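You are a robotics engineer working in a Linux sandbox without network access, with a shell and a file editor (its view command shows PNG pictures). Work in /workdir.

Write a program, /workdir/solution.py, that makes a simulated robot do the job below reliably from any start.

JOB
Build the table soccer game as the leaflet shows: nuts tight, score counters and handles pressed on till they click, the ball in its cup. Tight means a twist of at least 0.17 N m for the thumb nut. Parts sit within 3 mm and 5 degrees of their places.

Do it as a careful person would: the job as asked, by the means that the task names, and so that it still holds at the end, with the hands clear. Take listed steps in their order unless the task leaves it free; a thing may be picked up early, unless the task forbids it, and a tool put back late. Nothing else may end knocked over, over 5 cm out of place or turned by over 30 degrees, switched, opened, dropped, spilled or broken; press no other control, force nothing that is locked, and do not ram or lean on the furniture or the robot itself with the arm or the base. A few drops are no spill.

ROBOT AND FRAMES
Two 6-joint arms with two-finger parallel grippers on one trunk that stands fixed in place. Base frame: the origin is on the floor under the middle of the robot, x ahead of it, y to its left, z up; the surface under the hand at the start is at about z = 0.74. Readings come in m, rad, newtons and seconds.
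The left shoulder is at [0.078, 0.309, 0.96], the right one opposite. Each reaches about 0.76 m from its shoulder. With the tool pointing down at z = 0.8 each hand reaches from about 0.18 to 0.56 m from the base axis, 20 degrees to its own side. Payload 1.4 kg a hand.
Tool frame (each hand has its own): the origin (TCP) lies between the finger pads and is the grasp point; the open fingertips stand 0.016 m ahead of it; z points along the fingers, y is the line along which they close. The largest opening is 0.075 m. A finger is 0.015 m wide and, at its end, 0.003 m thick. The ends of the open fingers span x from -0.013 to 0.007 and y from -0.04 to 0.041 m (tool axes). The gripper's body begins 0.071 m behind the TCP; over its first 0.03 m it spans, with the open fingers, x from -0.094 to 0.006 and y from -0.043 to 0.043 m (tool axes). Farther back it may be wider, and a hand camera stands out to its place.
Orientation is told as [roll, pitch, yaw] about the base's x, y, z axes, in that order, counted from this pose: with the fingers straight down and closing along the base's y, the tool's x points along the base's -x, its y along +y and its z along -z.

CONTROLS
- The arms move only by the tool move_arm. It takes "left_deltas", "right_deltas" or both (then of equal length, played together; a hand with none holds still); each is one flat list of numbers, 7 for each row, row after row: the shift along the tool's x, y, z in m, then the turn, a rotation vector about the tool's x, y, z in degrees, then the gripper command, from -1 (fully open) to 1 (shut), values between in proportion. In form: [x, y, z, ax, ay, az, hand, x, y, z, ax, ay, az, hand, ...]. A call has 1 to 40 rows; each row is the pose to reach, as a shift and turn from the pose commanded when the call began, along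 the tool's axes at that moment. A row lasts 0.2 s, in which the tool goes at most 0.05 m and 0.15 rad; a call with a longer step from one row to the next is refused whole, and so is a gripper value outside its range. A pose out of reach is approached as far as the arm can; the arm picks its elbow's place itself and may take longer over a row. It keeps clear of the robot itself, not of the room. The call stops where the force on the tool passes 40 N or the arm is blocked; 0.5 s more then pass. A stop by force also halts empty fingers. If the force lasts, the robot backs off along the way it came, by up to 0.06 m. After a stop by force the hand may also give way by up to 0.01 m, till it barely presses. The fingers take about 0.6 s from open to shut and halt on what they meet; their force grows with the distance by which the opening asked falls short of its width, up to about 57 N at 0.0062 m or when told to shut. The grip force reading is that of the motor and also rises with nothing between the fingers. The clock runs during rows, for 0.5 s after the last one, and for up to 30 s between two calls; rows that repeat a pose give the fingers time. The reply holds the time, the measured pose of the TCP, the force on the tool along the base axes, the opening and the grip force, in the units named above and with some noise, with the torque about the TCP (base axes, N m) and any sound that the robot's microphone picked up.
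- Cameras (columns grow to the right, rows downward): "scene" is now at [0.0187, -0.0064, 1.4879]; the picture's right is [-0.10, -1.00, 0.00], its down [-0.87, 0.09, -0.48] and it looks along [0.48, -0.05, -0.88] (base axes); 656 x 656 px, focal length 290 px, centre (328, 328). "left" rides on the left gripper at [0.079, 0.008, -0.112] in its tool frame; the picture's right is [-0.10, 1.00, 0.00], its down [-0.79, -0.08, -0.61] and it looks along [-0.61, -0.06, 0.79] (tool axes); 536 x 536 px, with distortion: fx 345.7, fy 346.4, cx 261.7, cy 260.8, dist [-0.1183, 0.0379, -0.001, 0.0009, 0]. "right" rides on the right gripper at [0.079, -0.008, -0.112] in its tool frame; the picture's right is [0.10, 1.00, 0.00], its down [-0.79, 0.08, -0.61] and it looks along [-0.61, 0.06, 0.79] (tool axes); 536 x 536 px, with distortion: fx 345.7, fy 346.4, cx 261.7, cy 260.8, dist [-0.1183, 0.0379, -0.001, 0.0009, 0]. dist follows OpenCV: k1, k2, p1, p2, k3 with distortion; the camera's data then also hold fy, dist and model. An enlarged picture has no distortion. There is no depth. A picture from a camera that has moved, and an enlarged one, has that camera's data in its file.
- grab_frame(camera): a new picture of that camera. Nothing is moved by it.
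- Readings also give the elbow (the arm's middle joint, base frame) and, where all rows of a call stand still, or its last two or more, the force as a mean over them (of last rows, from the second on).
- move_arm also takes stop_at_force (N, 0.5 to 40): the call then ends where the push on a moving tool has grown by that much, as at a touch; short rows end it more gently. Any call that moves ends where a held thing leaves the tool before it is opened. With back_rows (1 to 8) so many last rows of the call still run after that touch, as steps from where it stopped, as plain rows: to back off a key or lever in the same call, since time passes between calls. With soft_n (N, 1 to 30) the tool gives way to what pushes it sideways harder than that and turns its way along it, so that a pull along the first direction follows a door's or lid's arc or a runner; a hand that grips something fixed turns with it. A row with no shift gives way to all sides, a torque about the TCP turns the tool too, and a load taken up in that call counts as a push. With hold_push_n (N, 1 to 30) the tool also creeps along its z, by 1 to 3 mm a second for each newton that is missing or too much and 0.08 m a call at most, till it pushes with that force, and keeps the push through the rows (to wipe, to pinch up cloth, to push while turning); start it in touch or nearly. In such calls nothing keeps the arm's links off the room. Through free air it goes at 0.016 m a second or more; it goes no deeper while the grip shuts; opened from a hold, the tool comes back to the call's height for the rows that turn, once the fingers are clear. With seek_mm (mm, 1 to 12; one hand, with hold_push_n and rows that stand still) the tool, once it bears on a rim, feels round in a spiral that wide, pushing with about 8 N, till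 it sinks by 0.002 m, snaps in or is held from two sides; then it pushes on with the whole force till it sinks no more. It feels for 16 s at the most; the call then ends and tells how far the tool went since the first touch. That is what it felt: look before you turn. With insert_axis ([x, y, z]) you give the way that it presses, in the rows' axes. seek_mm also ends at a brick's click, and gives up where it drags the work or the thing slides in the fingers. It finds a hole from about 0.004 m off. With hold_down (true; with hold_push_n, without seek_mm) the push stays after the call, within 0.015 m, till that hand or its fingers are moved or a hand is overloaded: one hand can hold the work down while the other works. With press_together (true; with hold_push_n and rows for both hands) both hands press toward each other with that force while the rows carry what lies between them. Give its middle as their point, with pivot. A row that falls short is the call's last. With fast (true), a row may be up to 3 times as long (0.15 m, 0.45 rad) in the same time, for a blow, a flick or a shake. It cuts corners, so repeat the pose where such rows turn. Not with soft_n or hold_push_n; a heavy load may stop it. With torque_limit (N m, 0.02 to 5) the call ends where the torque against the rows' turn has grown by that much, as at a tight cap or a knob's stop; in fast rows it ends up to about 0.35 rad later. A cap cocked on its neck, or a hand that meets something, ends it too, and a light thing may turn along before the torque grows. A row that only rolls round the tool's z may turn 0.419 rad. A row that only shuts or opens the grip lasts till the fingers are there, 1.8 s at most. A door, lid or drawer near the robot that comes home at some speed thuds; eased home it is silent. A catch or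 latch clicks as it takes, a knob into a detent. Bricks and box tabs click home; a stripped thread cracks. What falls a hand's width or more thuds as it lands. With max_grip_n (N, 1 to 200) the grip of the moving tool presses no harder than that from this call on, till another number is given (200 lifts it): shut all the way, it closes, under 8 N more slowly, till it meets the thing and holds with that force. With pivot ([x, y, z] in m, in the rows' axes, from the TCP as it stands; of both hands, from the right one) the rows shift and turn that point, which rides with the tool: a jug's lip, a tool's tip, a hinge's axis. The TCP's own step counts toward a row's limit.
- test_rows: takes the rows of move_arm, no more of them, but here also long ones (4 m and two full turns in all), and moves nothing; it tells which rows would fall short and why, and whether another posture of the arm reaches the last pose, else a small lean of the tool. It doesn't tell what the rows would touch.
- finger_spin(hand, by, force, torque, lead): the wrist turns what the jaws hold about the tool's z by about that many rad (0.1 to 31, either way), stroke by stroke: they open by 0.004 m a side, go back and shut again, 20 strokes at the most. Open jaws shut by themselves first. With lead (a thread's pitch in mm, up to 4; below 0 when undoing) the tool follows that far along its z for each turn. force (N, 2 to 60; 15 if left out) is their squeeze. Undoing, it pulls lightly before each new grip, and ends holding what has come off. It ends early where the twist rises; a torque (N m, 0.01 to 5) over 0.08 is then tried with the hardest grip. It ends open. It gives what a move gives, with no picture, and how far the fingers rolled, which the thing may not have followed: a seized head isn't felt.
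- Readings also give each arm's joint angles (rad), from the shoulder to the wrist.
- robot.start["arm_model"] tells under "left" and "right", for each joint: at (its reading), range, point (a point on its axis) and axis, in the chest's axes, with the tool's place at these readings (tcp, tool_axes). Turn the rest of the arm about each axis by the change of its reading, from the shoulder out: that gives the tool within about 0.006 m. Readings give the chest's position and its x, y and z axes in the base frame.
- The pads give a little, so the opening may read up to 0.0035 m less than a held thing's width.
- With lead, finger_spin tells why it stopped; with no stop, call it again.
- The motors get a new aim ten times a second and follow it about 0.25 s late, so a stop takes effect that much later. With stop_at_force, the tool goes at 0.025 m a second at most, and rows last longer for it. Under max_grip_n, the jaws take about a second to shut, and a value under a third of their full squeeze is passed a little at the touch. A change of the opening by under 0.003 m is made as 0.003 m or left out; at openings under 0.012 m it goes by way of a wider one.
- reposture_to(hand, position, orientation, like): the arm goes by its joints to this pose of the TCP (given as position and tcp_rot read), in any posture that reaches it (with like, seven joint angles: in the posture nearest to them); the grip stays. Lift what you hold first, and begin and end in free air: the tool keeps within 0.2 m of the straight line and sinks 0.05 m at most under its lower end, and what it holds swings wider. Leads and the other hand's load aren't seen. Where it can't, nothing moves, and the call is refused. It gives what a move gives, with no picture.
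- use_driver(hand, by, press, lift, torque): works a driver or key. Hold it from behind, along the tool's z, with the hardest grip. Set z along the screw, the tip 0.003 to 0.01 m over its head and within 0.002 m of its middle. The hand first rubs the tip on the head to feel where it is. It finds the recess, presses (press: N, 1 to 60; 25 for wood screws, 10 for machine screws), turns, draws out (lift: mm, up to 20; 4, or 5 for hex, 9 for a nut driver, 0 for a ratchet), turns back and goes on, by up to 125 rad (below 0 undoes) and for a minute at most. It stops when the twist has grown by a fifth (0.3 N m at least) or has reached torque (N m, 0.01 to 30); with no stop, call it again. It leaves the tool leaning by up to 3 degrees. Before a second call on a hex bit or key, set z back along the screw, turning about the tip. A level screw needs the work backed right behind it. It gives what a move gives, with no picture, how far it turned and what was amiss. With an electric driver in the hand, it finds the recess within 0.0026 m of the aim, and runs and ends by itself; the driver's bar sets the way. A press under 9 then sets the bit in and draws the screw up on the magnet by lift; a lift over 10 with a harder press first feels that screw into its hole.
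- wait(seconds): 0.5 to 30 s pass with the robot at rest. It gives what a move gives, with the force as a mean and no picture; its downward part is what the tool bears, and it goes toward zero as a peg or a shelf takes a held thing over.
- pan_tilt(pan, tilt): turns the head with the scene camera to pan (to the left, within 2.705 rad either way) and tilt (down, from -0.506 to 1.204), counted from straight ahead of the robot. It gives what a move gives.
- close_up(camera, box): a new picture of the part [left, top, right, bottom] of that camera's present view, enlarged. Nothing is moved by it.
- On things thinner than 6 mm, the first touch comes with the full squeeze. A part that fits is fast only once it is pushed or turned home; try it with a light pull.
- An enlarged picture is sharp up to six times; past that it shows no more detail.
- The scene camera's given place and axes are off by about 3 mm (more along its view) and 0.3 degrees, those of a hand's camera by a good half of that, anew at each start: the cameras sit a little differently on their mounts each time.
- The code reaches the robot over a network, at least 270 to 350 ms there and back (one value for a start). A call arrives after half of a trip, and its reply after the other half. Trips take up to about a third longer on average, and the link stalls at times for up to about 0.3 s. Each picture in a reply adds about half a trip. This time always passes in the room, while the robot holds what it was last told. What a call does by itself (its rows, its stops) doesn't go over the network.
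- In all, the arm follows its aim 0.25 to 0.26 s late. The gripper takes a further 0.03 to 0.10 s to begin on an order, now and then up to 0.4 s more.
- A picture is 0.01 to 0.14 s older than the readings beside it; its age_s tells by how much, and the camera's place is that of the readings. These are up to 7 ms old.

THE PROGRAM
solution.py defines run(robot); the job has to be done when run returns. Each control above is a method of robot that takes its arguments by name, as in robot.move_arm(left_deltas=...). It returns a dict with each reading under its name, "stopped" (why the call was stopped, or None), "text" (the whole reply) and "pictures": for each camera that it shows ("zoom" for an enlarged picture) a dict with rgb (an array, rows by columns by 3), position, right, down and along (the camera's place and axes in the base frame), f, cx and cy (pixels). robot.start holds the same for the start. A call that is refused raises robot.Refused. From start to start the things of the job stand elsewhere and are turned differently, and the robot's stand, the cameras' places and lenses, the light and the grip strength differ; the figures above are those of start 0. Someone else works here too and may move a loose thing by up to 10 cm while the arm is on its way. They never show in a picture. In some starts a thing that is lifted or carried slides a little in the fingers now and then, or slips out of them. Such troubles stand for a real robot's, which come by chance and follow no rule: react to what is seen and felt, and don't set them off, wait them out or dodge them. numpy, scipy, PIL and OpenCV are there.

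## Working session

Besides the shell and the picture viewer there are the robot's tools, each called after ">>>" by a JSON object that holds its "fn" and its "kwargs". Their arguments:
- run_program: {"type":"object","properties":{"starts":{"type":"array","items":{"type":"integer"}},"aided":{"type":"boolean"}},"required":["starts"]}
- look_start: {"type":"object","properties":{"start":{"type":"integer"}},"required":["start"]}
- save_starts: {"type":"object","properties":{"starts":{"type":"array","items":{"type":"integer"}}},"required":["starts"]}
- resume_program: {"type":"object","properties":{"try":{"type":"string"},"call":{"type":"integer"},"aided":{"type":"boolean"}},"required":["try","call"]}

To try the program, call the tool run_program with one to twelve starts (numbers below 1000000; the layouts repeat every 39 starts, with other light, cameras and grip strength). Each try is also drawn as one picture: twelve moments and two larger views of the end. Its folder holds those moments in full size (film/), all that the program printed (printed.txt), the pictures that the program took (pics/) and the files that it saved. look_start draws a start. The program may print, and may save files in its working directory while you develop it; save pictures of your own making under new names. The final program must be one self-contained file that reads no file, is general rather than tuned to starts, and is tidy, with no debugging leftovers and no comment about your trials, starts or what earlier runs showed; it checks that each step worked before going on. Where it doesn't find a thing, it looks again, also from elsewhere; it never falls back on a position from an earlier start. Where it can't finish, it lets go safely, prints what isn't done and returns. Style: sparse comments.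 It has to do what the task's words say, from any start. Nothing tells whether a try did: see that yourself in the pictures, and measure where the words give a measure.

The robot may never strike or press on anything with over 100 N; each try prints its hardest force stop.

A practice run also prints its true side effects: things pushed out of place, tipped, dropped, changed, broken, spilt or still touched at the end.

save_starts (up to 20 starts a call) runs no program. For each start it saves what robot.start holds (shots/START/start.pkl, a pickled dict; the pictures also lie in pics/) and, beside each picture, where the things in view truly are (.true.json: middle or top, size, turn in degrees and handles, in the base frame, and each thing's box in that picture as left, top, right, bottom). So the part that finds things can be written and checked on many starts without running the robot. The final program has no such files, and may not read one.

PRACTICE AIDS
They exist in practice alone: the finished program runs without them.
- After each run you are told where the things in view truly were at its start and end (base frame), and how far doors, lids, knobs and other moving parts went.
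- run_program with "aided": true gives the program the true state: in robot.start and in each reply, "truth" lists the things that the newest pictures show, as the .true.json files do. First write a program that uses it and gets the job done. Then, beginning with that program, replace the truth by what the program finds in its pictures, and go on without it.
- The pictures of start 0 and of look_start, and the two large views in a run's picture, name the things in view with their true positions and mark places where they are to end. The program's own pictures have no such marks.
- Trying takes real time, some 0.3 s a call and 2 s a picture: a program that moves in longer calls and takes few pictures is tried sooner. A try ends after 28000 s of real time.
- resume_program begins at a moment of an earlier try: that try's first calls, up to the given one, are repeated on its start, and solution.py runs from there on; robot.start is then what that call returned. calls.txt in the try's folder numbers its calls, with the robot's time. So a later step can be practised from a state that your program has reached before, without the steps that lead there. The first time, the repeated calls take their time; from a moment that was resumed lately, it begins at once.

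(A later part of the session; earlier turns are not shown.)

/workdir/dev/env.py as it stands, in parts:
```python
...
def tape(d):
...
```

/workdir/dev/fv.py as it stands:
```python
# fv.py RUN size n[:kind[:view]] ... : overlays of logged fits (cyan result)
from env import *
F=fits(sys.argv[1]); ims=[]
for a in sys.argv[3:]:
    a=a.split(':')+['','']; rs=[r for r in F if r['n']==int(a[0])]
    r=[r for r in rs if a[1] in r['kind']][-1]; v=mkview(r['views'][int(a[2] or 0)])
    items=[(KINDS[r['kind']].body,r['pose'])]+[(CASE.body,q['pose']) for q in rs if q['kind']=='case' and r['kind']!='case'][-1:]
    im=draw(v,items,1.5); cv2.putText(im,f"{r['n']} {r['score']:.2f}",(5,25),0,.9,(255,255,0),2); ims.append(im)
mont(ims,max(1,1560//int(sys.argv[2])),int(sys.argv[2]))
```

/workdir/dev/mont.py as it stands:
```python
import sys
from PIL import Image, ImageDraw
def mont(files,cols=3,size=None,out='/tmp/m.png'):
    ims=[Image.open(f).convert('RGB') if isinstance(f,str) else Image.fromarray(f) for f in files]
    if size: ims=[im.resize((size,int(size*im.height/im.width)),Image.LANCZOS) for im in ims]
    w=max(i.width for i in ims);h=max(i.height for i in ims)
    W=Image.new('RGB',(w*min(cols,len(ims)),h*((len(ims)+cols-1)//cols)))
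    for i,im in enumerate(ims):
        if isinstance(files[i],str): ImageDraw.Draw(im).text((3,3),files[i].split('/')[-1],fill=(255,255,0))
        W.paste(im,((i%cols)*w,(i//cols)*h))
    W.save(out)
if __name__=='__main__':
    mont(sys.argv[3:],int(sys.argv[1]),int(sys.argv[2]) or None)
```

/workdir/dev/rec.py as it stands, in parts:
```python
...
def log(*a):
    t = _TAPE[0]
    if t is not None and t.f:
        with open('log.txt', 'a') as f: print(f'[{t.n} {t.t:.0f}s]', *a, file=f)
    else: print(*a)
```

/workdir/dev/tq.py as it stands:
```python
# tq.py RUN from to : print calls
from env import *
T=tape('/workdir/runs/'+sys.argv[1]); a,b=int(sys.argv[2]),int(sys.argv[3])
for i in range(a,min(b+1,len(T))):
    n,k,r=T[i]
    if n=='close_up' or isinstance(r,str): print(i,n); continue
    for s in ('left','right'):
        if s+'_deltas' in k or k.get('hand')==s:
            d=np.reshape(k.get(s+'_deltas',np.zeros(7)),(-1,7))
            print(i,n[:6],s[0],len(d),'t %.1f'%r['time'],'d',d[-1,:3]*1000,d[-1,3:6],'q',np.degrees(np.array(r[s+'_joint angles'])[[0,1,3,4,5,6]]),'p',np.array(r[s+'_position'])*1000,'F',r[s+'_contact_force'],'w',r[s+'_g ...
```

```bash
cd /workdir/dev; export OMP_NUM_THREADS=1; python3 fv.py 041_start1 760 545:rail:0 545:rail:1 622:rail:0 622:rail:1; grep "^\[54[25] \|^\[62[2-8] " ../runs/041_start1/log.txt | cut -c1-150
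```

```text
[542 1128s]   fit case [ 0.01  0.26  0.08 -0.01 -0.02  0.03] 0.97 = 0.94 0.88 374
[542 1128s]   fit side rail [-0.    1.3  -0.1  -0.06  0.18  0.26] 0.95 = 0.9 0.93 68
[542 1128s]   peck 0 sunk -1.9 track [-0.04 -0.2  -0.8 ] off [ 0.2   0.31 25.85 -0.27 -0.2  -0.16]
[545 1134s]   fit case [ 0.13 -0.35 -0.24 -0.01  0.04  0.01] 0.97 = 0.94 0.88 380
[545 1134s]   fit side rail [-0.    1.26 -0.01 -0.06  0.18  0.22] 0.93 = 0.87 0.91 66
[545 1134s]   peck 8 sunk 1.5 track [ 0.17 -0.08 -1.75] off [-0.05 -0.36 22.51 -0.2   0.06  0.11]
[622 1282s]   fit case [ 0.17  0.46 -0.08  0.04 -0.03  0.04] 0.97 = 0.94 0.9 369
[622 1282s]   fit side rail [-0.01  1.33 -0.26 -0.06  0.32  0.17] 0.94 = 0.89 0.89 67
[622 1282s]   peck 8 sunk 7.0 track [-0.56  0.57 -6.94] off [ 0.8  -0.04 16.98 -0.01 -0.18 -0.16]
[622 1282s]   slide 17.0 [ 0.8  -0.04 16.98 -0.01 -0.18 -0.16]
[623 1286s]   slide -0.8 [ 0.69 -0.58 -0.76 -0.15 -0.17 -0.01]
[628 1290s]   fit case [-0.74 -0.5   0.33 -0.01  0.03 -0.1 ] 0.97 = 0.95 0.91 392
[628 1290s]   fit side rail [ 0.   -0.54 -0.08  0.18  0.2  -0.02] 0.88 = 0.77 0.85 144
[628 1290s]   fit side rail [ 0.   -0.54 -0.04  0.2   0.44 -0.01] 0.88 = 0.77 0.84 144
[628 1290s] seated side rail [ 0.   -0.54 -0.08  0.18  0.2  -0.02] 0.88
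[628 1290s] DONE side rail
[628 1290s] CHECKPOINT 628
[628 1290s] route handle 1 hops 2.0 right 4 checks [ 365.27 -210.33] tilts 0.0 0.0
[628 1290s] route handle 2 hops 4.9 left 48 checks [370. 120.] tilts 7.0 7.0
[628 1290s] route handle 2 hops 7.4 left 94 checks [ 325. -240.] tilts 35.0 35.0
```

View /tmp/m.png

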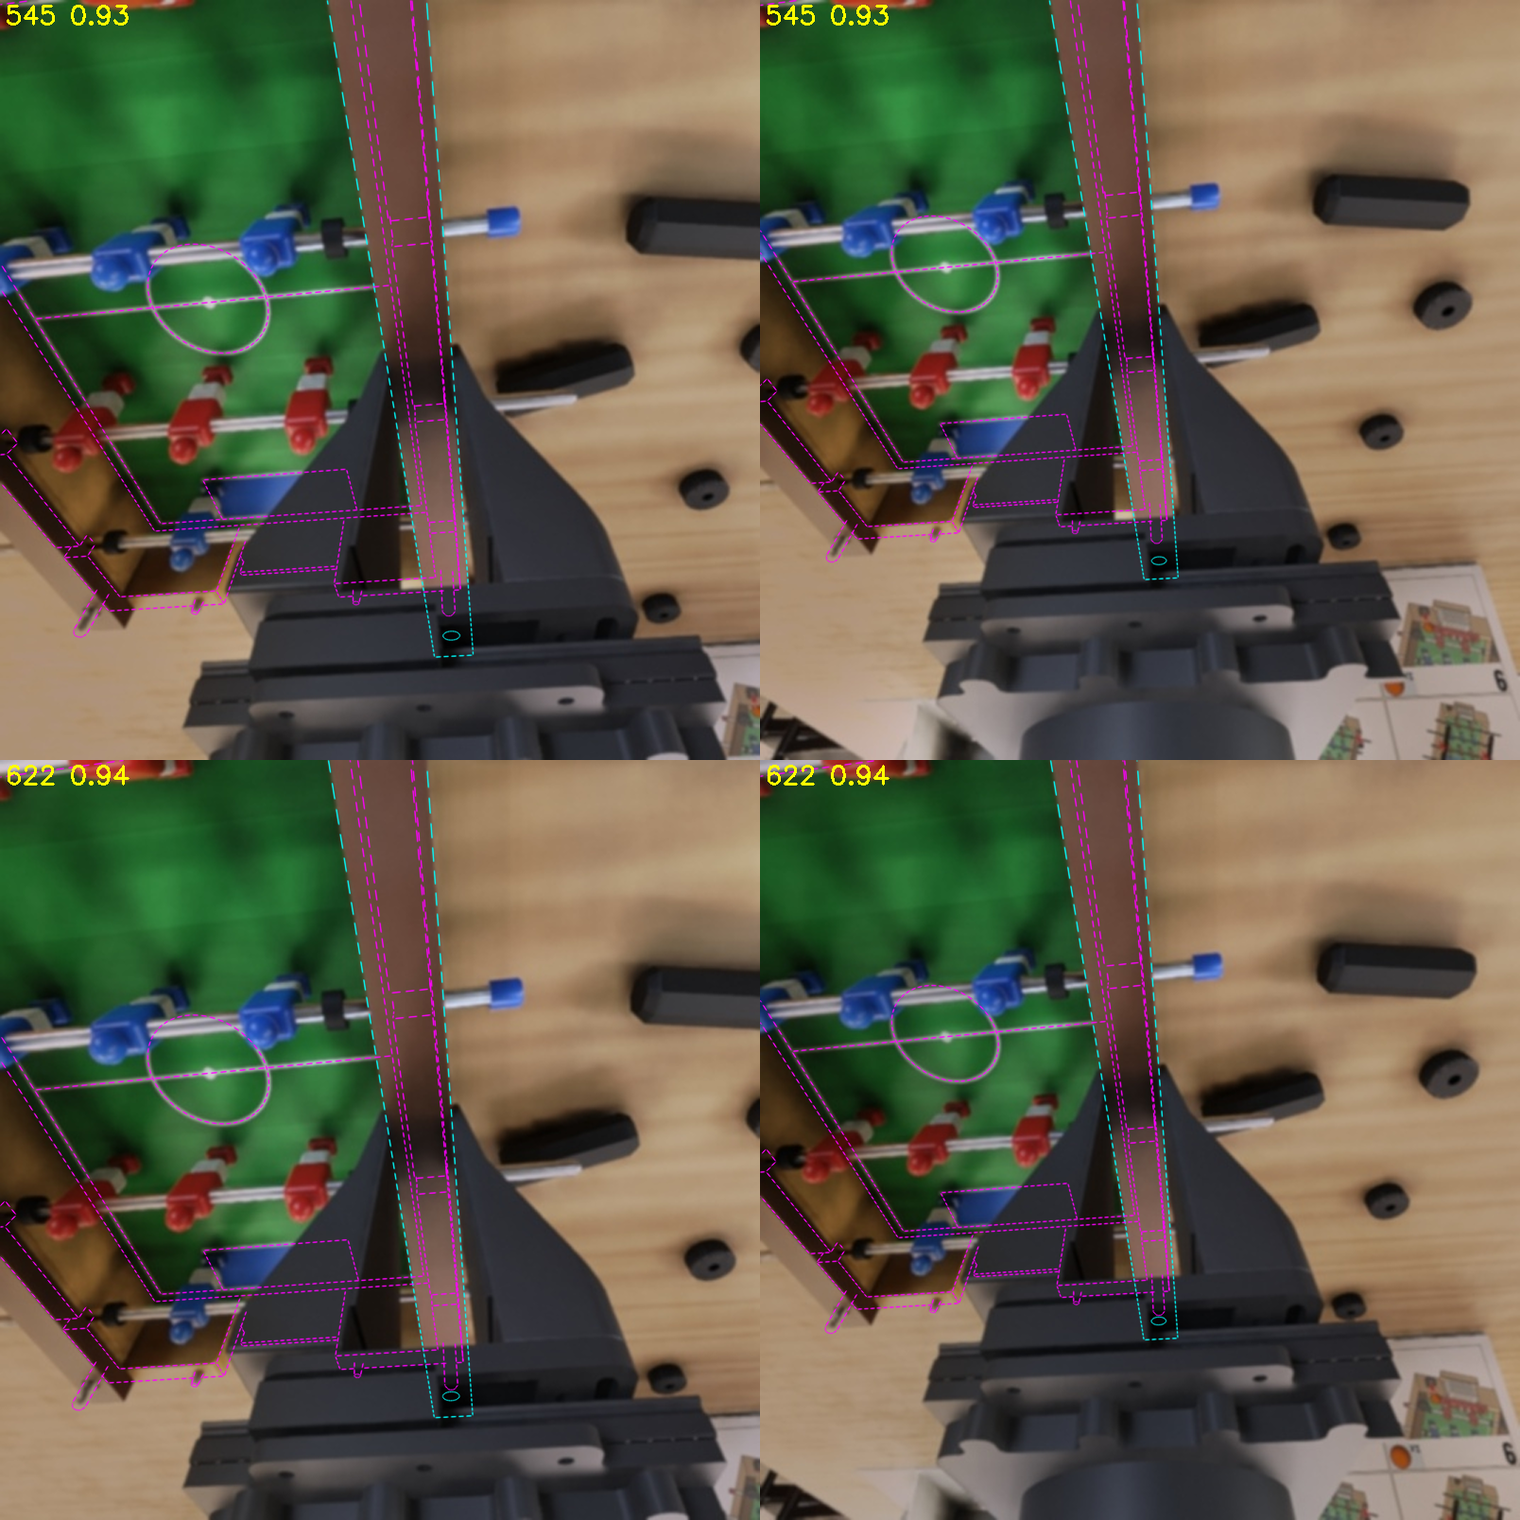

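```bash
cd /workdir/dev; grep -v "  fit " ../runs/041_start1/log.txt | cut -c1-175 | grep -v "hover\|at grasp\|found\|CHECKP\|width\|laid" | awk -F'[][ ]' '$2>=628' | sed 's/array//g; s/  */ /g' | grep -v "press [0-9]\.\|press 1[0-9]\." | head -120
```

```text
[628 1290s] seated side rail [ 0. -0.54 -0.08 0.18 0.2 -0.02] 0.88
[628 1290s] DONE side rail
[628 1290s] route handle 1 hops 2.0 right 4 checks [ 365.27 -210.33] tilts 0.0 0.0
[628 1290s] route handle 2 hops 4.9 left 48 checks [370. 120.] tilts 7.0 7.0
[628 1290s] route handle 2 hops 7.4 left 94 checks [ 325. -240.] tilts 35.0 35.0
[631 1302s] face handle 1.0 True
[631 1302s] route handle 1 hops 2.0 right 4 checks [ 365.27 -210.33] tilts 0.0 0.0
[631 1302s] route handle 2 hops 4.9 left 48 checks [370. 120.] tilts 7.0 7.0
[631 1302s] route handle 2 hops 7.4 left 94 checks [ 325. -240.] tilts 35.0 35.0
[645 1334s] peck 0 sunk -5.0 track [-0.83 -2.15 0.27] off [ 1.36 25.45 0.46 0.23 0.14 0.09]
[648 1340s] peck 8 sunk 7.2 track [ 0.55 8.81 -0.18] off [-1.25 13.25 -0.05 -0.07 -0.14 0.35]
[648 1340s] slide 13.2 [-1.25 13.25 -0.05 -0.07 -0.14 0.35]
[649 1343s] slide -0.8 [-2.02 -0.79 1.1 0.21 0.42 0.24]
[654 1347s] seated handle of the blue attack rod [-1. -1.54 -0.8 -2.09 -1.72 0.59] 1.0
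[659 1363s] poke left 40 [-1.83 1.5 -0.23]
[660 1366s] poke left 40 [ 0.61 -0.03 0.21]
[664 1376s] poke right 40 [-2.62 0.72 -0.04]
[665 1380s] poke right 40 [-0.4 -0.17 -0.86]
[666 1382s] press 1 [(([-0.47, -0.09, -0.76]), [-0.9, -0.3, 0.1]), (([-1.14, 0.65, 0.72]), [-1.2, -0.1, 0.0])]
[667 1383s] press 2 [(([-0.78, -1.52, -0.11]), [-1.3, 1.2, 1.3]), (([-1.63, 3.16, 1.18]), [-0.6, -0.6, -0.1])]
[668 1384s] press 4 [(([ 0.18, -4.32, 1.58]), [-0.7, 2.6, 0.9]), (([-1.85, 4.96, 1.23]), [-1.1, -2.4, 0.0])]
[669 1386s] press 6 [(([-0.26, -4.61, 1.85]), [-1.6, 6.1, 2.1]), (([-2.12, 5.76, 1.22]), [-0.4, -5.0, 0.2])]
[670 1387s] press 9 [(([-0.69, -5.19, 3.04]), [-1.9, 10.3, 1.6]), (([-2.32, 6.76, 1.36]), [0.8, -9.8, -0.3])]
[671 1388s] press 12 [(([-0.73, -5.5 , 3.57]), [-1.4, 13.3, 1.1]), (([-2.9 , 7.48, 1.55]), [-1.0, -11.8, 0.8])]
[672 1390s] press 15 [(([-1.12, -5.99, 4.43]), [-2.7, 15.7, 2.7]), (([-3.04, 8.18, 1.65]), [-1.3, -13.1, 0.6])]
[673 1391s] heard snap
[673 1391s] press 18 [(([-1.78, -6.56, 6.25]), [-1.3, 22.3, 2.9]), (([-2.7 , 9.17, 2.43]), [0.4, -16.6, 0.1])]
[676 1397s] route handle 1 hops 2.0 right 4 checks [ 361.88 -220.38] tilts 0.0 0.0
[693 1432s] seated blue attack rod [ 0.67 -2.31 0.42 -0.49 -0.11 0.04] 0.81
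[693 1432s] route handle 1 hops 2.0 right 4 checks [ 363.69 -221.67] tilts 1.0 1.0
[709 1462s] seated blue attack rod [ 0.62 -2.62 0.14 -0.3 -0.44 0.05] 0.81
[709 1462s] route handle 1 hops 2.0 right 4 checks [ 363.54 -222. ] tilts 0.0 0.0
[725 1493s] seated blue attack rod [ 0.65 -2.6 -0.15 -0.32 -0.95 -0.01] 0.81
[725 1493s] route handle 1 hops 2.0 right 4 checks [ 363.03 -222. ] tilts 1.0 1.0
[741 1523s] seated blue attack rod [ 0.27 -1.9 0.03 -0.28 -4.51 0.35] 0.8
[741 1523s] DONE handle of the blue attack rod
[741 1523s] route handle 1 hops 2.0 left 4 checks [431.19 82.02] tilts 0.0 0.0
[741 1523s] route handle 1 hops 2.0 left 4 checks [431.19 82.02] tilts 0.0 0.0
[744 1538s] face handle -1.0 False
[744 1538s] route handle 1 hops 2.0 left 4 checks [431.19 82.02] tilts 0.0 0.0
[744 1538s] route handle 1 hops 2.4 left 4 checks [431.19 82.02] tilts 7.0 7.0
[746 1544s] face handle -1.0 True
[746 1544s] route handle 1 hops 2.0 left 4 checks [431.19 82.02] tilts 0.0 0.0
[746 1544s] route handle 1 hops 2.4 left 4 checks [431.19 82.02] tilts 7.0 7.0
[760 1583s] peck 0 sunk -4.4 track [0.45 0.46 1.93] off [ 0.97 24.96 1.75 0.46 -0.33 -0.02]
[763 1588s] peck 8 sunk 5.7 track [-0.71 -6.23 0.69] off [ 0.13 14.81 0.68 0.17 -0.17 0.21]
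[763 1588s] slide 14.8 [ 0.13 14.81 0.68 0.17 -0.17 0.21]
[764 1592s] slide -2.4 [-1.12 -2.43 1.18 -0.36 0.2 -0.03]
[769 1596s] seated handle of the red attack rod [ 0.82 -2.24 -0.28 -2.28 3.42 -0.56] 0.93
[774 1612s] poke right 38 [ 0.06 -0. -2.31]
[775 1615s] poke right 38 [-0.7 -1.16 -1.14]
[779 1625s] poke left 40 [-0.74 1.96 0.52]
[780 1629s] poke left 40 [ 0.45 -1.38 -0.69]
[781 1630s] press 1 [(([-0.86, 0.83, 0.09]), [-2.1, 0.3, 0.4]), (([-0.23, 0.01, 0.57]), [-1.9, -0.4, 1.2])]
[782 1632s] press 2 [(([-0.8 , 2.11, 0.27]), [0.0, -0.7, 0.1]), (([ 0.47, -1.97, 0.59]), [0.9, 0.5, 0.3])]
[783 1633s] press 4 [(([-1.6 , 4.04, 1.24]), [-0.1, -3.2, 0.2]), (([ 1.31, -3.36, 1.05]), [0.9, 2.3, 0.3])]
[784 1634s] press 6 [(([-1.16, 4.51, -0.72]), [0.3, -6.1, 0.3]), (([-0.05, -4.01, 0.4 ]), [-1.2, 4.3, 1.5])]
[785 1636s] press 9 [(([-2.53, 5.09, 0.12]), [-0.5, -9.1, 0.5]), (([ 0.51, -4.56, 0.4 ]), [0.5, 8.5, 0.1])]
[786 1637s] press 12 [(([-1.89, 5.97, 1.67]), [1.2, -12.8, 1.1]), (([ 0.38, -5.07, 0.46]), [-0.8, 11.1, 0.1])]
[787 1639s] press 15 [(([-1.35, 6.96, 2.92]), [0.6, -16.0, 1.3]), (([-1.1 , -5.81, 1.64]), [-1.6, 13.1, 0.6])]
[788 1640s] heard snap
[788 1640s] press 18 [(([-0.61, 7.78, 5.89]), [-1.0, -16.5, 3.2]), (([-0.66, -6.56, 1.72]), [0.5, 16.7, -0.3])]
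[791 1646s] route handle 1 hops 2.0 left 4 checks [431.98 94.22] tilts 0.0 0.0
[809 1686s] seated red attack rod [ 0.29 -0.75 -0.05 1.24 5. -0.12] 0.77
[809 1686s] DONE handle of the red attack rod
[809 1686s] route handle 1 hops 2.5 left 8 checks [293.18 82.82] tilts 0.0 0.0
[824 1724s] peck 0 sunk -5.7 track [ 1.3 1.61 -0.21] off [ 2.07 26.24 -1.94 -0.37 -0.24 -0.17]
[827 1728s] peck 0 sunk -3.1 track [-0.36 -0.15 -0.22] off [ 0.14 23.65 -0.21 -0.18 0.11 0.19]
[830 1734s] peck 8 sunk 6.7 track [ 0.06 -6.96 0.14] off [ 0.93 13.82 -0. 0.36 0.21 -0.04]
[830 1734s] slide 13.8 [ 0.93 13.82 -0. 0.36 0.21 -0.04]
[831 1737s] slide -2.1 [ 0.2 -2.13 -0.69 -0.29 0.22 -0.26]
[836 1742s] seated handle of the red defense rod [ 0.71 -0.21 -1.29 -3.54 0.15 -0.19] 0.99
[841 1757s] poke right 40 [-0.34 -1.15 -0.53]
[845 1768s] poke left 40 [-1.61 0.28 1.26]
[846 1772s] poke left 40 [ 2.32 -0.85 0.27]
[847 1776s] poke left 40 [-1.09 0.26 -0.39]
[848 1777s] press 1 [(([-1.49, 0.07, 0.44]), [-0.9, 0.3, -0.6]), (([-0.19, 0.22, 0.07]), [-0.3, -0.4, -0.8])]
[849 1779s] press 2 [(([-1.05, 1.33, 0.68]), [0.4, -0.9, -1.1]), (([-1.28, 0.28, 0.3 ]), [-0.9, -0.5, 1.5])]
[850 1780s] press 4 [(([-1.21, 5.29, 2.76]), [0.3, -1.7, -1.5]), (([-0.33, -1.03, 0.5 ]), [0.6, 0.1, 0.4])]
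[851 1782s] press 6 [(([-1.76, 6.49, 2.07]), [0.8, -3.6, -1.6]), (([ 1.41, -4.88, 1.16]), [0.3, 1.4, 0.7])]
[852 1783s] press 9 [(([0.05, 6.91, 2.19]), [0.3, -9.6, -0.8]), (([ 0.78, -5.59, 1.29]), [0.0, 7.6, 0.3])]
[853 1785s] press 12 [(([1.17, 7.56, 2.33]), [1.3, -13.2, -0.3]), (([ 0.66, -5.9 , 1.67]), [-0.3, 10.2, 0.8])]
[854 1786s] press 15 [(([2.37, 7.81, 2.79]), [2.2, -16.5, -0.9]), (([ 0.25, -6.29, 1.55]), [-0.5, 12.2, 0.1])]
[855 1788s] press 18 [(([0.97, 8.28, 4.41]), [-0.2, -19.4, 1.2]), (([ 0.53, -6.84, 1.69]), [-1.5, 16.2, -0.2])]
[856 1789s] heard snap
[856 1789s] press 21 [(([0.97, 8.9 , 7.16]), [-0.4, -21.1, 3.8]), (([-0.44, -8.05, 2.68]), [-2.1, 14.3, 1.8])]
[859 1795s] route handle 1 hops 2.0 left 4 checks [298.87 93.55] tilts 0.0 0.0
[877 1835s] seated red defense rod [ 0.11 0.91 0.46 -0.11 4.74 0.45] 0.81
[877 1835s] DONE handle of the red defense rod
[877 1835s] stand handle of the blue defense rod 2.6 [390. -50.] -3 [1.63 1.15]
[877 1835s] tow handle left [450.83 89.52 776.42] 15.0 [33.46 37.16 0. ]
[883 1866s] towed [ 0.51 3.63 1.51 -0.27 -0.02 -0.04]
[888 1873s] route handle 2 hops 5.6 left 26 checks [355. 105.] tilts 7.0 7.0
[890 1877s] face handle 1.0 False
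[890 1877s] route handle 2 hops 5.6 left 26 checks [355. 105.] tilts 7.0 7.0
[904 1911s] route handle 1 hops 2.6 right 4 checks [ 493.72 -209.52] tilts 7.0 7.0
[925 1960s] peck 0 sunk -3.5 track [-1.21 -0.54 1.7 ] off [ 1.58 24.03 1.77 0.25 -0.03 -0.48]
[928 1965s] peck 8 sunk 7.6 track [ 0.09 7.29 -0.62] off [ 0.19 12.87 -0.27 0.3 -0.11 -0.03]
[928 1965s] slide 12.9 [ 0.19 12.87 -0.27 0.3 -0.11 -0.03]
[929 1969s] slide -3.5 [ 0.97 -3.46 1.54 -0.6 -0.38 0.04]
[934 1973s] seated handle of the blue defense rod [ 1.39 -2.86 0.2 -2.72 -3.95 -0.18] 0.97
[939 1988s] poke left 33 [-0.99 0.3 0.51]
[943 1998s] poke right 33 [-0.83 -0.85 -2.56]
[944 2002s] poke right 33 [-0.61 -0.63 -0.85]
[951 2012s] heard snap
[954 2017s] route handle 1 hops 2.0 right 4 checks [ 497.75 -220.05] tilts 1.0 1.0
[954 2017s] Traceback (most recent call last):
```

```bash
cd /workdir/dev; cat > lf.sh <<'E'
#!/bin/bash
# lf.sh RUN from to [pattern to drop]: compact log
awk -F'[][ ]' -v a=$2 -v b=$3 '$2>=a && $2<=b' /workdir/runs/$1/log.txt | grep -v "${4:-  fit \|hover\|at grasp\|CHECKP\|laid}" | sed 's/array//g; s/  */ /g; s/\(\.[0-9]\)[0-9]*/\1/g; s/\[ /[/g' | cut -c1-${5:-150}
E
chmod +x lf.sh; grep -n "TROUBLE\|DONE\|REFUSED\|stand\|tow " ../runs/041_start6/log.txt | cut -c1-160 | cut -d: -f2-
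```

```text
[59 130s] stand red attack rod 8.1 [ 410. -160.] 9 [1747301.48       0.15]
[193 452s] DONE red attack rod
[218 504s] DONE red defense rod
[270 614s] DONE blue defense rod
[323 727s] DONE blue attack rod
[331 749s] REFUSED move_arm row 13 steps farther than a row can; nothing moved
[331 749s] TROUBLE a move was refused: row 13 steps farther than a row can; nothing moved
[380 853s] DONE side rail
[407 905s] DONE side rail
[407 905s] stand handle of the blue attack rod 3.8 [405. -60.] 0 [17.07  0.29]
[535 1202s] DONE handle of the blue attack rod
[603 1353s] TROUBLE it did not go in
[614 1376s] stand handle of the red attack rod 1.8 [400. -40.] 0 [2.11 0.06]
[614 1376s] tow thumb nut left [394.72  81.74 762.45] 63.0 [-13.59 129.29   0.  ]
[694 1562s] TROUBLE it did not click
[703 1580s] stand handle of the red attack rod 2.0 [395. -20.] 0 [4.9  0.54]
[765 1715s] DONE handle of the red attack rod
[844 1899s] DONE handle of the red defense rod
[844 1899s] stand handle of the blue defense rod 2.3 [395. -40.] -3 [1.69 1.3 ]
```

```bash
cd /workdir/dev; export OMP_NUM_THREADS=1; ./lf.sh 041_start6 323 407; ./lf.sh 041_start6 535 740; cat > /tmp/a.py <<'E'
from env import *
T=tape('/workdir/runs/041_start6')
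for n,k,r in T:
    if isinstance(r,str):
        for s in k:
            d=np.reshape(k[s],(-1,7)); print(s); print(np.c_[np.diff(d[:,:3],axis=0)*1000,np.diff(d[:,3:6],axis=0)].round(1))
E
PYTHONPATH=$PYTHONPATH:/workdir/dev python3 /tmp/a.py;  python3 tq.py 041_start6 329 331
```

```text
[323 727s] seated blue attack rod [0.2 -0.4 -0.2 -0.4 2.5 -0.3 ] 0.8
[323 727s] DONE blue attack rod
[323 727s] route side rail 2 hops 7.1 left 10 checks [445. 135.] tilts 7.0 7.0
[323 727s] route side rail 1 hops 5.7 right 6 checks [423.7 -249.4] tilts 25.0 25.0
[331 749s] width 16.8 18.0 [-1.6 0.9 -0.7 0.0 0.0 -0.0]
[331 749s] REFUSED move_arm row 13 steps farther than a row can; nothing moved
[331 749s] TROUBLE a move was refused: row 13 steps farther than a row can; nothing moved
[341 769s] route side rail 2 hops 7.2 left 10 checks [370. 210.] tilts 7.0 7.0
[341 769s] route side rail 1 hops 2.7 right 6 checks [422.6 -249.6] tilts 7.0 7.0
[350 796s] width 16.8 18.0 [0.5 -0.5 0.5 0.2 -0.0 -0.1]
[356 809s] peck 0 sunk -2.5 track [-0.3 -0.0 -1.1] off [0.9 1.0 26.4 0.5 -0.1 -0.0]
[359 814s] peck 8 sunk 1.6 track [-0.3 0.0 -2.1] off [1.5 -0.2 22.3 0.0 -0.2 0.1]
[362 821s] peck 8 sunk 3.6 track [2.0 0.3 -3.7] off [-2.4 0.0 20.4 0.0 0.4 -0.0]
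[365 826s] peck 8 sunk 1.6 track [0.6 -0.0 -1.8 ] off [0.1 -0.0 22.4 0.1 -0.0 -0.1]
[368 832s] peck 8 sunk 1.5 track [-0.5 -0.2 -1.7] off [0.4 1.1 22.5 0.3 -0.0 -0.1]
[371 839s] peck 8 sunk 1.5 track [0.3 0.2 -1.7] off [1.1 -0.9 22.5 -0.1 -0.0 0.1]
[374 844s] peck 8 sunk 7.8 track [-0.7 0.1 -7.2 ] off [-1.0 -0.7 16.1 0.2 0.1 -0.0]
[374 844s] slide 16.2 [-1.0 -0.7 16.1 0.2 0.1 -0.0]
[375 848s] slide -0.5 [-1.0 0.9 -0.4 0.2 0.2 -0.1]
[380 853s] seated side rail [-0. -0.6 0.3 0.0 0.0 0.1] 0.8
[380 853s] DONE side rail
[380 853s] route side rail 1 hops 3.2 left 12 checks [395.0 -74.5] tilts 15.0 15.0
[389 877s] width 16.8 18.0 [1.6 1.0 -0.5 -0.2 0.2 -0.0]
[395 886s] peck 0 sunk -2.6 track [-0.8 0.5 -0.0] off [-2.3 -0.5 26.5 0.2 -0.0 -0.3]
[398 891s] peck 0 sunk -0.1 track [-0.2 0.5 -2.5 ] off [-0.5 0.7 24.1 0.3 0.3 -0.0]
[401 897s] peck 8 sunk 7.2 track [-0.0 0.2 -6.7] off [0. 0.4 16.8 0.1 0.1 -0.0]
[401 897s] slide 16.8 [0. 0.4 16.8 0.1 0.1 -0.0]
[402 901s] slide -0.0 [-1.4 -0.5 -0.0 0.0 0.0 -0.1 ]
[407 905s] seated side rail [-0.2 0.5 0.3 -0.5 -0.0 0.2 ] 0.8
[407 905s] DONE side rail
[407 905s] stand handle of the blue attack rod 3.8 [405. -60.] 0 [17.0 0.2]
[407 905s] route handle 1 hops 4.4 right 72 checks [505. -510.] tilts 7.0 7.0
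[535 1202s] seated blue attack rod [0.8 1.3 -1.6 0.3 0.4 -1.1] 0.5
[535 1202s] DONE handle of the blue attack rod
[535 1202s] route handle 2 hops 6.3 right 48 checks [340. 240.] tilts 35.0 35.0
[535 1202s] route handle 1 hops 2.0 left 4 checks [436.9 78.3] tilts 0.0 0.0
[535 1202s] route handle 2 hops 6.2 right 36 checks [340. 240.] tilts 35.0 35.0
[538 1216s] face handle 1.0 False
[538 1216s] route handle 2 hops 6.4 right 62 checks [325. 255.] tilts 35.0 35.0
[538 1216s] route handle 1 hops 2.0 left 4 checks [436.9 78.3] tilts 0.0 0.0
[538 1216s] route handle 2 hops 6.2 right 40 checks [340. 240.] tilts 35.0 35.0
[546 1239s] width 19.2 20.0 [1.2 0.4 1.3 -0.3 0.5 -0.2]
[552 1250s] peck 0 sunk -7.2 track [-2.7 2.5 -0.4] off [-2.9 27.7 -0.1 0.6 0.8 -0.0]
[555 1256s] peck 0 sunk -5.6 track [-3.4 1.0 -1.7] off [-3.7 26.1 -1.8 0.4 1.3 0.0]
[558 1260s] peck 0 sunk -5.0 track [-2.8 0.5 -0.4] off [-3.0 25.5 -0.3 0.5 1.5 -0.0]
[561 1266s] peck 8 sunk 3.5 track [-3.4 -5.1 0.2] off [-3.3 16.9 0.1 1.2 2.1 0.2]
[564 1272s] peck 8 sunk -1.2 track [-1.6 -0.1 0.2] off [-1.7 21.7 -0.1 1.7 2.1 0.3]
[567 1279s] peck 8 sunk -1.1 track [-1.4 -0.7 0.6 ] off [-1.6 21.5 0.3 2.2 2.5 0.4]
[570 1285s] peck 8 sunk -1.1 track [-1.6 -0.5 -0.1] off [-1.2 21.6 0.6 1.9 2.3 0.1]
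[573 1291s] peck 8 sunk -1.3 track [-0.2 -0.3 0.3] off [-1.6 21.7 -0.0 1.8 2.1 0.5]
[576 1297s] peck 8 sunk -3.1 track [-2.1 1.3 -0.4 ] off [-0.9 23.6 -1.3 2.4 2.8 0.3]
[579 1303s] peck 8 sunk -0.1 track [-0.6 -1.8 -0.5] off [-1.3 20.6 0.9 1.7 2.3 0.4]
[582 1310s] peck 8 sunk -2.6 track [-0.1 0.8 0.7] off [-1.5 23.0 -1.0 2.2 2.5 0.3]
[585 1316s] peck 8 sunk -1.8 track [-2.4 0.2 -0.8] off [-0.6 22.3 -0.2 1.9 3.1 0.2]
[588 1322s] peck 8 sunk 0.0 track [1.7 -1.5 0.1] off [-0.9 20.5 0.8 1.6 2.4 0.2]
[591 1328s] peck 8 sunk -2.4 track [-1.2 0.8 1.4 ] off [-0.7 22.8 -1.3 2.3 2.8 0.1]
[594 1334s] peck 8 sunk 0.4 track [-0.7 -2.4 -0.9] off [-0.3 20.1 1.5 1.6 2.9 -0.0]
[597 1340s] peck 8 sunk -2.3 track [1.8 0.4 0.3] off [-0.9 22.7 -1.2 2.2 2.1 0.5]
[600 1347s] peck 8 sunk -2.5 track [-2.7 0.8 -0.1] off [-0.2 22.9 -1.1 2.2 3.2 0.2]
[603 1353s] TROUBLE it did not go in
[614 1376s] stand handle of the red attack rod 1.8 [400. -40.] 0 [2.1 0.0]
[614 1376s] tow thumb nut left [394.7 81.7 762.4] 63.0 [-13.5 129.2 0. ]
[620 1406s] towed [3.4 10.2 0.3 -2.9 0.1 -0.4]
[625 1415s] found thumb nut [390.8 106.3] 0 0.5
[625 1415s] route case 1 hops 2.4 right 28 checks [400. -40.] tilts 15.0 15.0
[635 1444s] width 15.6 15.0 [0.3 0.2 0.2 -0.0 0.3 0.1]
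[646 1462s] case off [6.1 -2.9 0. 0. 0. -2.1]
[646 1462s] route handle 2 hops 4.9 right 8 checks [340. 180.] tilts 15.0 15.0
[646 1462s] route handle 1 hops 2.7 left 12 checks [445.7 101.6] tilts 7.0 7.0
[646 1462s] route handle 2 hops 5.3 right 54 checks [340. 195.] tilts 25.0 25.0
[655 1488s] width 19.2 20.0 [0.1 0.4 -0.3 0.0 0.3 0.0]
[661 1499s] peck 0 sunk -5.1 track [-1.5 0.3 -1.8] off [-2.3 25.6 -1.3 0.1 0.1 -0.2]
[664 1504s] peck 0 sunk -3.9 track [-0.1 -0.7 -0.3] off [-0.4 24.4 -0.3 -0.1 0.1 -0.3]
[667 1510s] peck 8 sunk 5.8 track [0.1 -7.2 -0.6] off [0.2 14.7 -0.4 -0.1 0.3 -0.1]
[667 1510s] slide 14.7 [0.2 14.7 -0.4 -0.1 0.3 -0.1]
[668 1513s] slide -1.1 [-0.6 -1.0 -0.0 0.2 0.1 -0.1 ]
[673 1518s] seated handle of the red attack rod [-0.7 1.3 -0.7 -3.0 -3.4 -0.1] 0.9
[678 1534s] poke right 39 [-0.4 -0.4 -1.7]
[682 1543s] poke left 34 [0.4 -1.7 0.4]
[683 1545s] press 1.0 [(([0.1, 0.5, -0.6]), [1.7, -0.6, 0.1]), (([-1.2, -1.5, 0.1]), [-0.6, -0.2, -0.7])]
[684 1546s] press 2.0 [(([-1.4, 2.7, -0.3]), [-0.5, -0.7, -0.3]), (([-1.3, -4.8 , 0.2]), [-0.2, 0.0, -0.4])]
[685 1548s] press 4.0 [(([-1.5, 5.3, -0.2]), [0.1, -2.2, 0.1]), (([-1.6, -7.7, 0.2]), [0.7, 2.6, -1.0])]
[686 1549s] press 6.0 [(([-0.1, 5.8, -0.3]), [1.4, -7.7, 0.3]), (([-1.3, -8.6 , 0.0]), [0.5, 6.1, -0.8])]
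[687 1551s] press 9.0 [(([-1.1, 6.4, -0.3]), [0.3, -10.6, 0.3]), (([-2.1, -9.1 , 0.0]), [-0.4, 9.6, -0.4])]
[688 1552s] press 12.0 [(([-0.4, 6.9, 0.4]), [-0.6, -12.8, 0.4]), (([-3.3, -9.7, 0.0]), [0.2, 12.7, -0.7])]
[689 1554s] press 15.0 [(([0.3, 7.3, 1.5]), [0.8, -17.6, 1.9]), (([-3.0, -10.4, 0.4]), [0.3, 14.3, -0.6])]
[690 1555s] press 18.0 [(([1.4, 7.7, 4.8]), [1.1, -19.0, 1.4]), (([-6.3, -11.6, -0.7]), [-1.7, 15.2, -0.5])]
[691 1557s] press 21.0 [(([-14.4, 50.4, 20.2]), [-2.9, 3.2, 0.9]), (([-27.8, -48.0, 9.4]), [-1.5, -1.2, 0.1])]
[694 1562s] TROUBLE it did not click
[703 1580s] stand handle of the red attack rod 2.0 [395. -20.] 0 [4.9 0.5]
[703 1580s] route case 1 hops 3.0 right 72 checks [395. -20.] tilts 25.0 25.0
[712 1607s] width 15.9 15.0 [0.5 -0.3 -0.8 -0.0 -0.0 0.1]
[725 1628s] case off [4.3 -5.7 0. 0. 0. -1.2 ]
[729 1640s] poke right 40 [-1.9 -0.8 -2.4]
[730 1643s] poke right 40 [1.2 -1.4 -0.7]
[731 1647s] poke right 40 [-0.4 1. 0.5 ]
[735 1656s] poke left 34 [-0.2 0.2 -1.9]
[736 1660s] poke left 34 [-0.0 0.7 -0.2]
[737 1661s] press 1.0 [(([-0.9, 0.8, 0.3]), [0.6, 0.4, -1.1]), (([-1.1, -0.7 , -0.9]), [1.2, 0.5, -1.0])]
[738 1663s] press 2.0 [(([-0.1, 1.9, 1.3]), [0.5, -1.3, 0.7]), (([-1.3, -3.2, -0.2]), [1.5, 0.0, 0.8])]
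[739 1664s] press 4.0 [(([-0.3, 5.4, 1.9]), [0.9, -1.8, 0.2]), (([-3.0, -8.9, 0.8]), [1.8, 2.0, -0.2])]
[740 1666s] press 6.0 [(([-0.1, 6.2, 0.6]), [-0.7, -8.1, 0.3]), (([-3.2, -10.5, -2.3]), [-0.2, 5.0, -0.8])]
right_deltas
[[-11.6   0.7 -30.5   0.   -0.   -0. ]
 [-13.9   3.  -32.7  -0.1  -0.    0.3]
 [ -7.3   0.5 -19.2   0.   -0.   -0. ]
 [ -2.3   0.2  -6.2   0.   -0.   -0. ]
 [ -1.   14.3   1.2   0.3   0.9   0.2]
 [ -5.6  22.6 -18.3  -0.3   0.7   0.2]
 [-11.6  10.7 -40.    0.5  -0.7  -0.2]
 [ -3.9  14.3 -36.4   0.    0.1   0. ]
 [ -0.9  15.7 -36.1   0.    0.1   0. ]
 [  2.2  16.8 -35.5   0.    0.1   0. ]
 [ -1.2  -0.2  24.9  -0.1   0.3   0.1]
 [  3.5  -3.2  50.7  -0.7   1.4   0.3]
 [  4.4   0.5  39.    0.1   0.    0. ]
 [  8.5   3.2  38.3   0.1   0.    0. ]
 [  0.4  25.6  -4.7   0.9  -1.2  -0.1]
 [  9.   34.1  -5.6   0.3   0.1   0.2]
 [ 13.9  32.8  -5.1   0.3  -0.    0.2]
 [ 18.5  30.9  -4.4   0.3  -0.1   0.2]
 [ 22.8  28.4  -3.5   0.2  -0.2   0.2]
 [ 26.5  25.4  -2.4   0.2  -0.3   0.3]
 [ 29.2  21.7  -1.    0.2  -0.4   0.3]
 [ 18.5  11.2   0.1   0.1  -0.3   0.2]
 [  5.9   3.2   0.1   0.   -0.1   0.1]
 [  9.3   0.   15.8  -0.1   1.5   0. ]
 [  1.9  -0.    4.   -0.    0.    0. ]
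 [  0.    0.    0.    0.    0.    0. ]
 [  0.    0.    0.    0.    0.    0. ]]
329 move_a r 23 t 747.0 d [ 2.69  1.69 13.51] [ 0.08 -0.12 -0.35] q [-27.62  64.23  57.3   41.71  76.09 -37.59] p [ 539.7 -535.5  756.2] F [-0.9, 0.2, 0.6] w 0.0351 
330 move_a r 1 t 748.1 d [-1.83 -1.79 -4.3 ] [ 0.33 -0.12  0.2 ] q [-27.62  64.23  57.3   41.6   76.2  -37.59] p [ 540.1 -535.6  756.1] F [0.0, 0.3, 0.4] w 0.0168 {'max_grip_n': 57}
331 move_a r 1 t 749.2 d [0. 0. 0.] [0. 0. 0.] q [-27.62  64.23  57.3   41.6   76.2  -37.59] p [ 540.1 -535.6  756. ] F [-0.4, 0.5, 0.9] w 0.0168 
```

```bash
cd /workdir/dev; export OMP_NUM_THREADS=1; ./lf.sh 041_start6 740 750; grep -B3 -A1 "heard" ../runs/041_start6/log.txt | grep press | sed 's/array//g; s/  */ /g; s/\(\.[0-9]\)[0-9]*/\1/g'; python3 fv.py 041_start6 520 552:handle:0 558:handle:0 561:handle:0 564:handle:0 564:handle:1 600:handle:0
```

```text
[740 1666s] press 6.0 [(([-0.1, 6.2, 0.6]), [-0.7, -8.1, 0.3]), (([-3.2, -10.5, -2.3]), [-0.2, 5.0, -0.8])]
[741 1668s] press 9.0 [(([0.7 , 6.7 , 0.3]), [-0.2, -11.9, 0.0]), (([-2.9, -11.0, -1.9]), [1.6, 9.2, -1.2])]
[742 1669s] press 12.0 [(([-0.2, 7.1, -0.0]), [0.4, -13.6, 0.4]), (([-2.3, -11.9, -1.8]), [1.2, 10.9, -1.4])]
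[743 1671s] press 15.0 [(([1.4, 7.4, 0.4]), [-0.2, -17.7, 0.6]), (([-3.0, -12.4, -1.6]), [0.0, 13.9, -1.0])]
[744 1672s] press 18.0 [(([1.8, 7.9, 1.4]), [1.2, -21.6, 1.0]), (([-3.3, -13.0, -1.8]), [0.0, 16.6, -1.7])]
[745 1674s] heard snap
[745 1674s] press 21.0 [(([1.8, 8.4, 4.5]), [-0.2, -23.7, 2.7]), (([-4.3, -14.8 , -0.7]), [0.0, 18.7, -1.4])]
[748 1679s] route handle 1 hops 2.0 left 4 checks [437.4 129.1] tilts 0.0 0.0
[522 1176s] press 12 [(([-1.9, -8.3, 3.6 ]), [-1.5, 12.2, 2.3]), (([-1.5, 6.0, -0.5 ]), [-0.1, -12.5, -0.3])]
[523 1177s] press 15 [(([-2.1, -8.4, 4.3]), [-1.5, 16.0, 1.4]), (([-1.9, 6.5, -0.2]), [-0.2, -16.3, 0.3])]
[524 1179s] press 18 [(([-2.5, -8.9, 6.0]), [-0.8, 18.7, 1.7]), (([-2.0, 7.0, -0.2]), [-0.1, -17.6, 0.8])]
[525 1180s] press 21 [(([-15.5, -39.8, 15.8]), [1.1, -0.1, -0.4]), (([-15.1, 37.0, 8.6]), [-0.4, -1.6, 0.2])]
[742 1669s] press 12.0 [(([-0.2, 7.1, -0.0]), [0.4, -13.6, 0.4]), (([ -2.3, -11.9, -1.8]), [1.2, 10.9, -1.4])]
[743 1671s] press 15.0 [(([1.4, 7.4, 0.4]), [-0.2, -17.7, 0.6]), (([ -3.0, -12.4, -1.6]), [0.0, 13.9, -1.0])]
[744 1672s] press 18.0 [(([1.8, 7.9, 1.4]), [1.2, -21.6, 1.0]), (([ -3.3, -13.0, -1.8]), [0.0, 16.6, -1.7])]
[745 1674s] press 21.0 [(([1.8, 8.4, 4.5]), [-0.2, -23.7, 2.7]), (([ -4.3, -14.8 , -0.7]), [0.0, 18.7, -1.4])]
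[821 1852s] press 9 [(([-1.4, 7.1 , 6.9 ]), [1.3, -12.9, 4.6]), (([-0.1, -6.2, 0.0]), [-0.2, 9.4, 0.3])]
[822 1853s] press 12 [(([-1.3, 7.6, 7.1]), [-0.1, -15.8, 2.1]), (([-0.0, -6.4, 0. ]), [0.6, 11.5, -0.8])]
[823 1855s] press 15 [(([-1.4, 7.8, 7.3]), [-1.2, -18.1, 2.2]), (([-0.0, -7.2, -1.5]), [0.5, 14.7, -1.5])]
[824 1856s] press 18 [(([-1.7, 8.5, 7.7]), [-0.8, -24.0, 4.1]), (([-0.1, -7.3, -0.4]), [0.3, 16.8, -0.5])]
[885 1997s] press 6.0 [(([-1.4, -6. , -0.4]), [1.9, 7.3, 0.6]), (([-3.0, 7.8, -3.0]), [1.4, -6.4, -0.2])]
[886 1998s] press 9.0 [(([-2.4, -6.4 , -0.3]), [-1.1, 8.6, 0.3]), (([-3.5 , 8.6, -3.2]), [-0.3, -7.9, -1.0])]
[887 2000s] press 12.0 [(([-1.9, -6.8, -0.2]), [0.2, 12.2, 0.3]), (([-3.7, 9.8, -2.8]), [0.0, -11.5, 0.3])]
[888 2001s] press 15.0 [(([-1.4, -7.3, -0.2]), [0.5, 15.6, 0.4]), (([-4.0, 10.9, -2.5]), [-0.6, -11.4, -0.4])]
```

View /tmp/m.png

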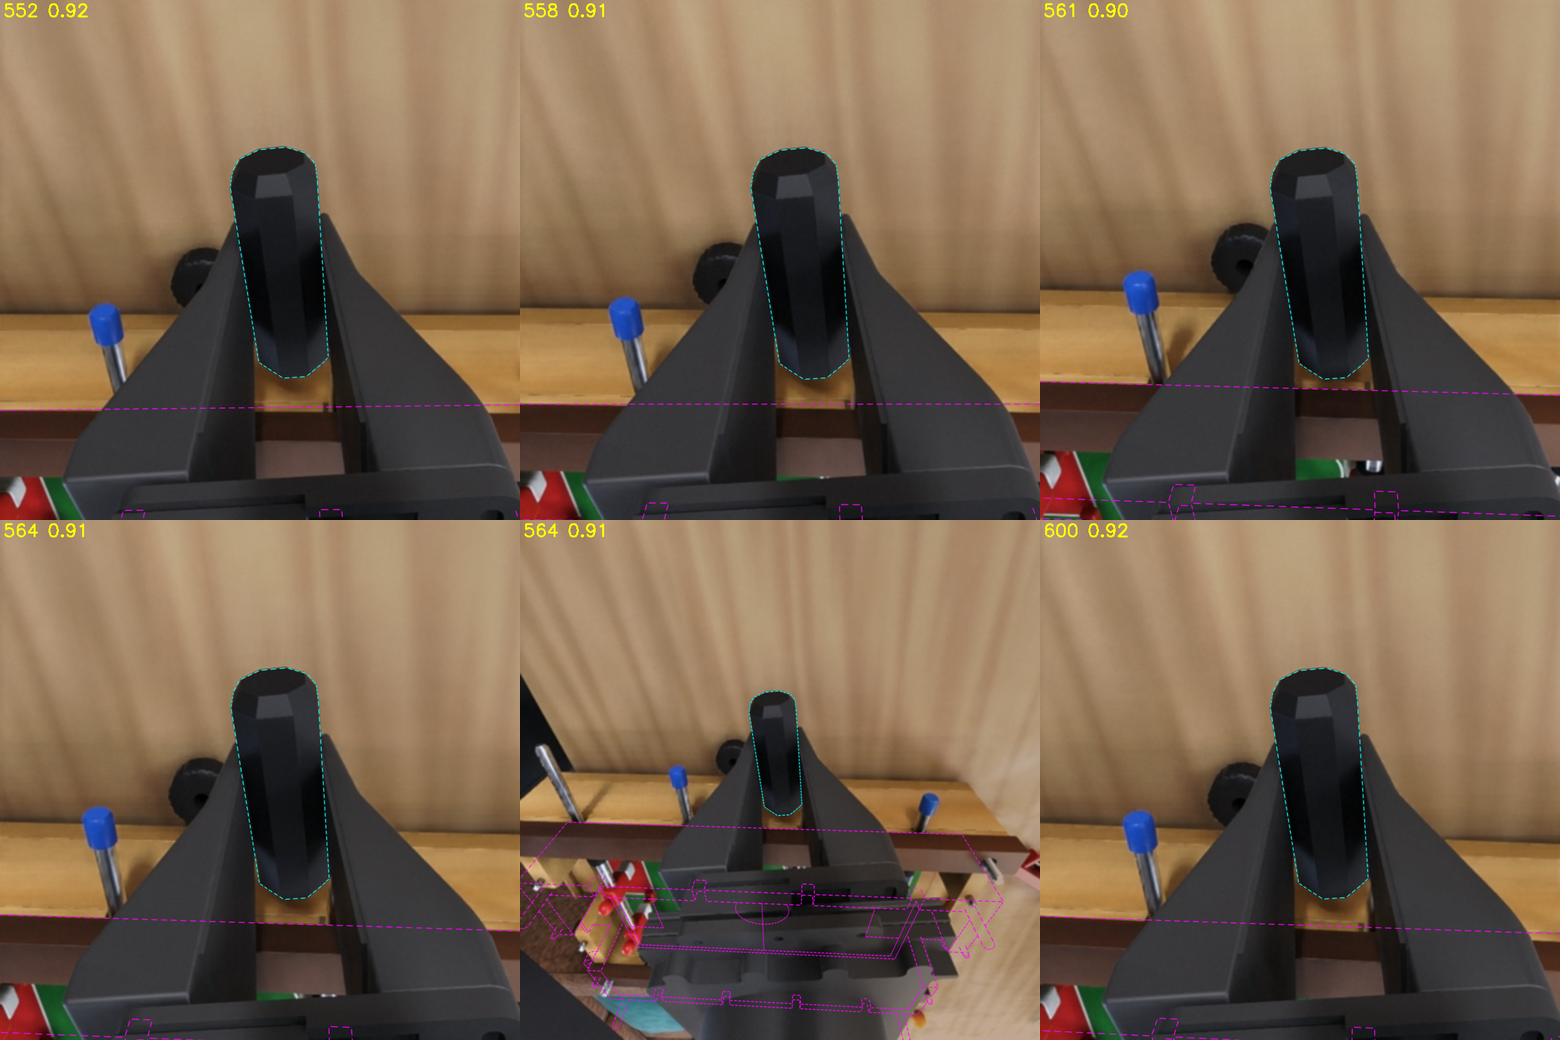

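```bash
cd /workdir/dev; export OMP_NUM_THREADS=1; ./lf.sh 041_start6 525 556 XXX | grep -v "fit handle\|route"; python3 fv.py 041_start6 520 530:case:0 535:case:0 552:case:0
```

```text
[525 1180s] heard snap
[525 1180s] press 21 [(([-15.5, -39.8, 15.8]), [1.1, -0.1, -0.4]), (([-15.1, 37.0, 8.6]), [-0.4, -1.6, 0.2])]
[535 1202s] fit case [-2.8 1.2 0.1 -0.2 -0.4 -4.5 ] 0.5 = 0.3 0.7 334
[535 1202s] fit case [-1.2 20.4 0.5 -0.4 -0.6 -4.6] 0.7 = 0.5 0.9 542
[535 1202s] fit blue attack rod [0.8 1.3 -1.6 0.3 0.4 -1.1] 0.5 = 0.4 0.5 117
[535 1202s] fit blue attack rod [1.3 -13.7 -4.0 1.1 18.3 -5.0] 0.1 = 0.3 0.0 111
[535 1202s] seated blue attack rod [0.8 1.3 -1.6 0.3 0.4 -1.1] 0.5
[535 1202s] DONE handle of the blue attack rod
[535 1202s] CHECKPOINT 535
[538 1216s] face handle 1.0 False
[543 1230s] hover [0.7 0.5 0.6 -0.1 0.3 0.1]
[544 1236s] at grasp [0.6 0.7 0.5 -0.4 0.6 -0.1]
[546 1239s] width 19.2 20.0 [1.2 0.4 1.3 -0.3 0.5 -0.2]
[549 1245s] fit case [0.2 2.5 -3.1 -0.3 0.0 0.0] 0.3 = 0.1 0.5 10
[549 1245s] fit case [9.7 11.7 -5.7 -0.0 -0.0 -5.1] 0.6 = 0.5 0.5 51
[552 1250s] fit case [0.5 0.2 -0.5 0.0 0.1 0.1] 0.2 = 0.0 0.5 6
[552 1250s] fit case [-1.4 -10.2 13.5 0.0 -0.0 -3.6] 0.4 = 0.3 0.5 26
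[552 1250s] peck 0 sunk -7.2 track [-2.7 2.5 -0.4] off [-2.9 27.7 -0.1 0.6 0.8 -0.0]
[555 1256s] fit case [0.2 -0.6 -0.4 0.0 0.1 0.3] 0.2 = 0.0 0.5 5
[555 1256s] fit case [-1.0 -11.9 12.8 0.0 -0.0 -3.8] 0.4 = 0.3 0.5 27
[555 1256s] peck 0 sunk -5.6 track [-3.4 1.0 -1.7] off [-3.7 26.1 -1.8 0.4 1.3 0.0]Traceback (most recent call last):
  File "/workdir/dev/fv.py", line 6, in <module>
    r=[r for r in rs if a[1] in r['kind']][-1]; v=mkview(r['views'][int(a[2] or 0)])
      ~~~~~~~~~~~~~~~~~~~~~~~~~~~~~~~~~~~~^^^^
IndexError: list index out of range
```

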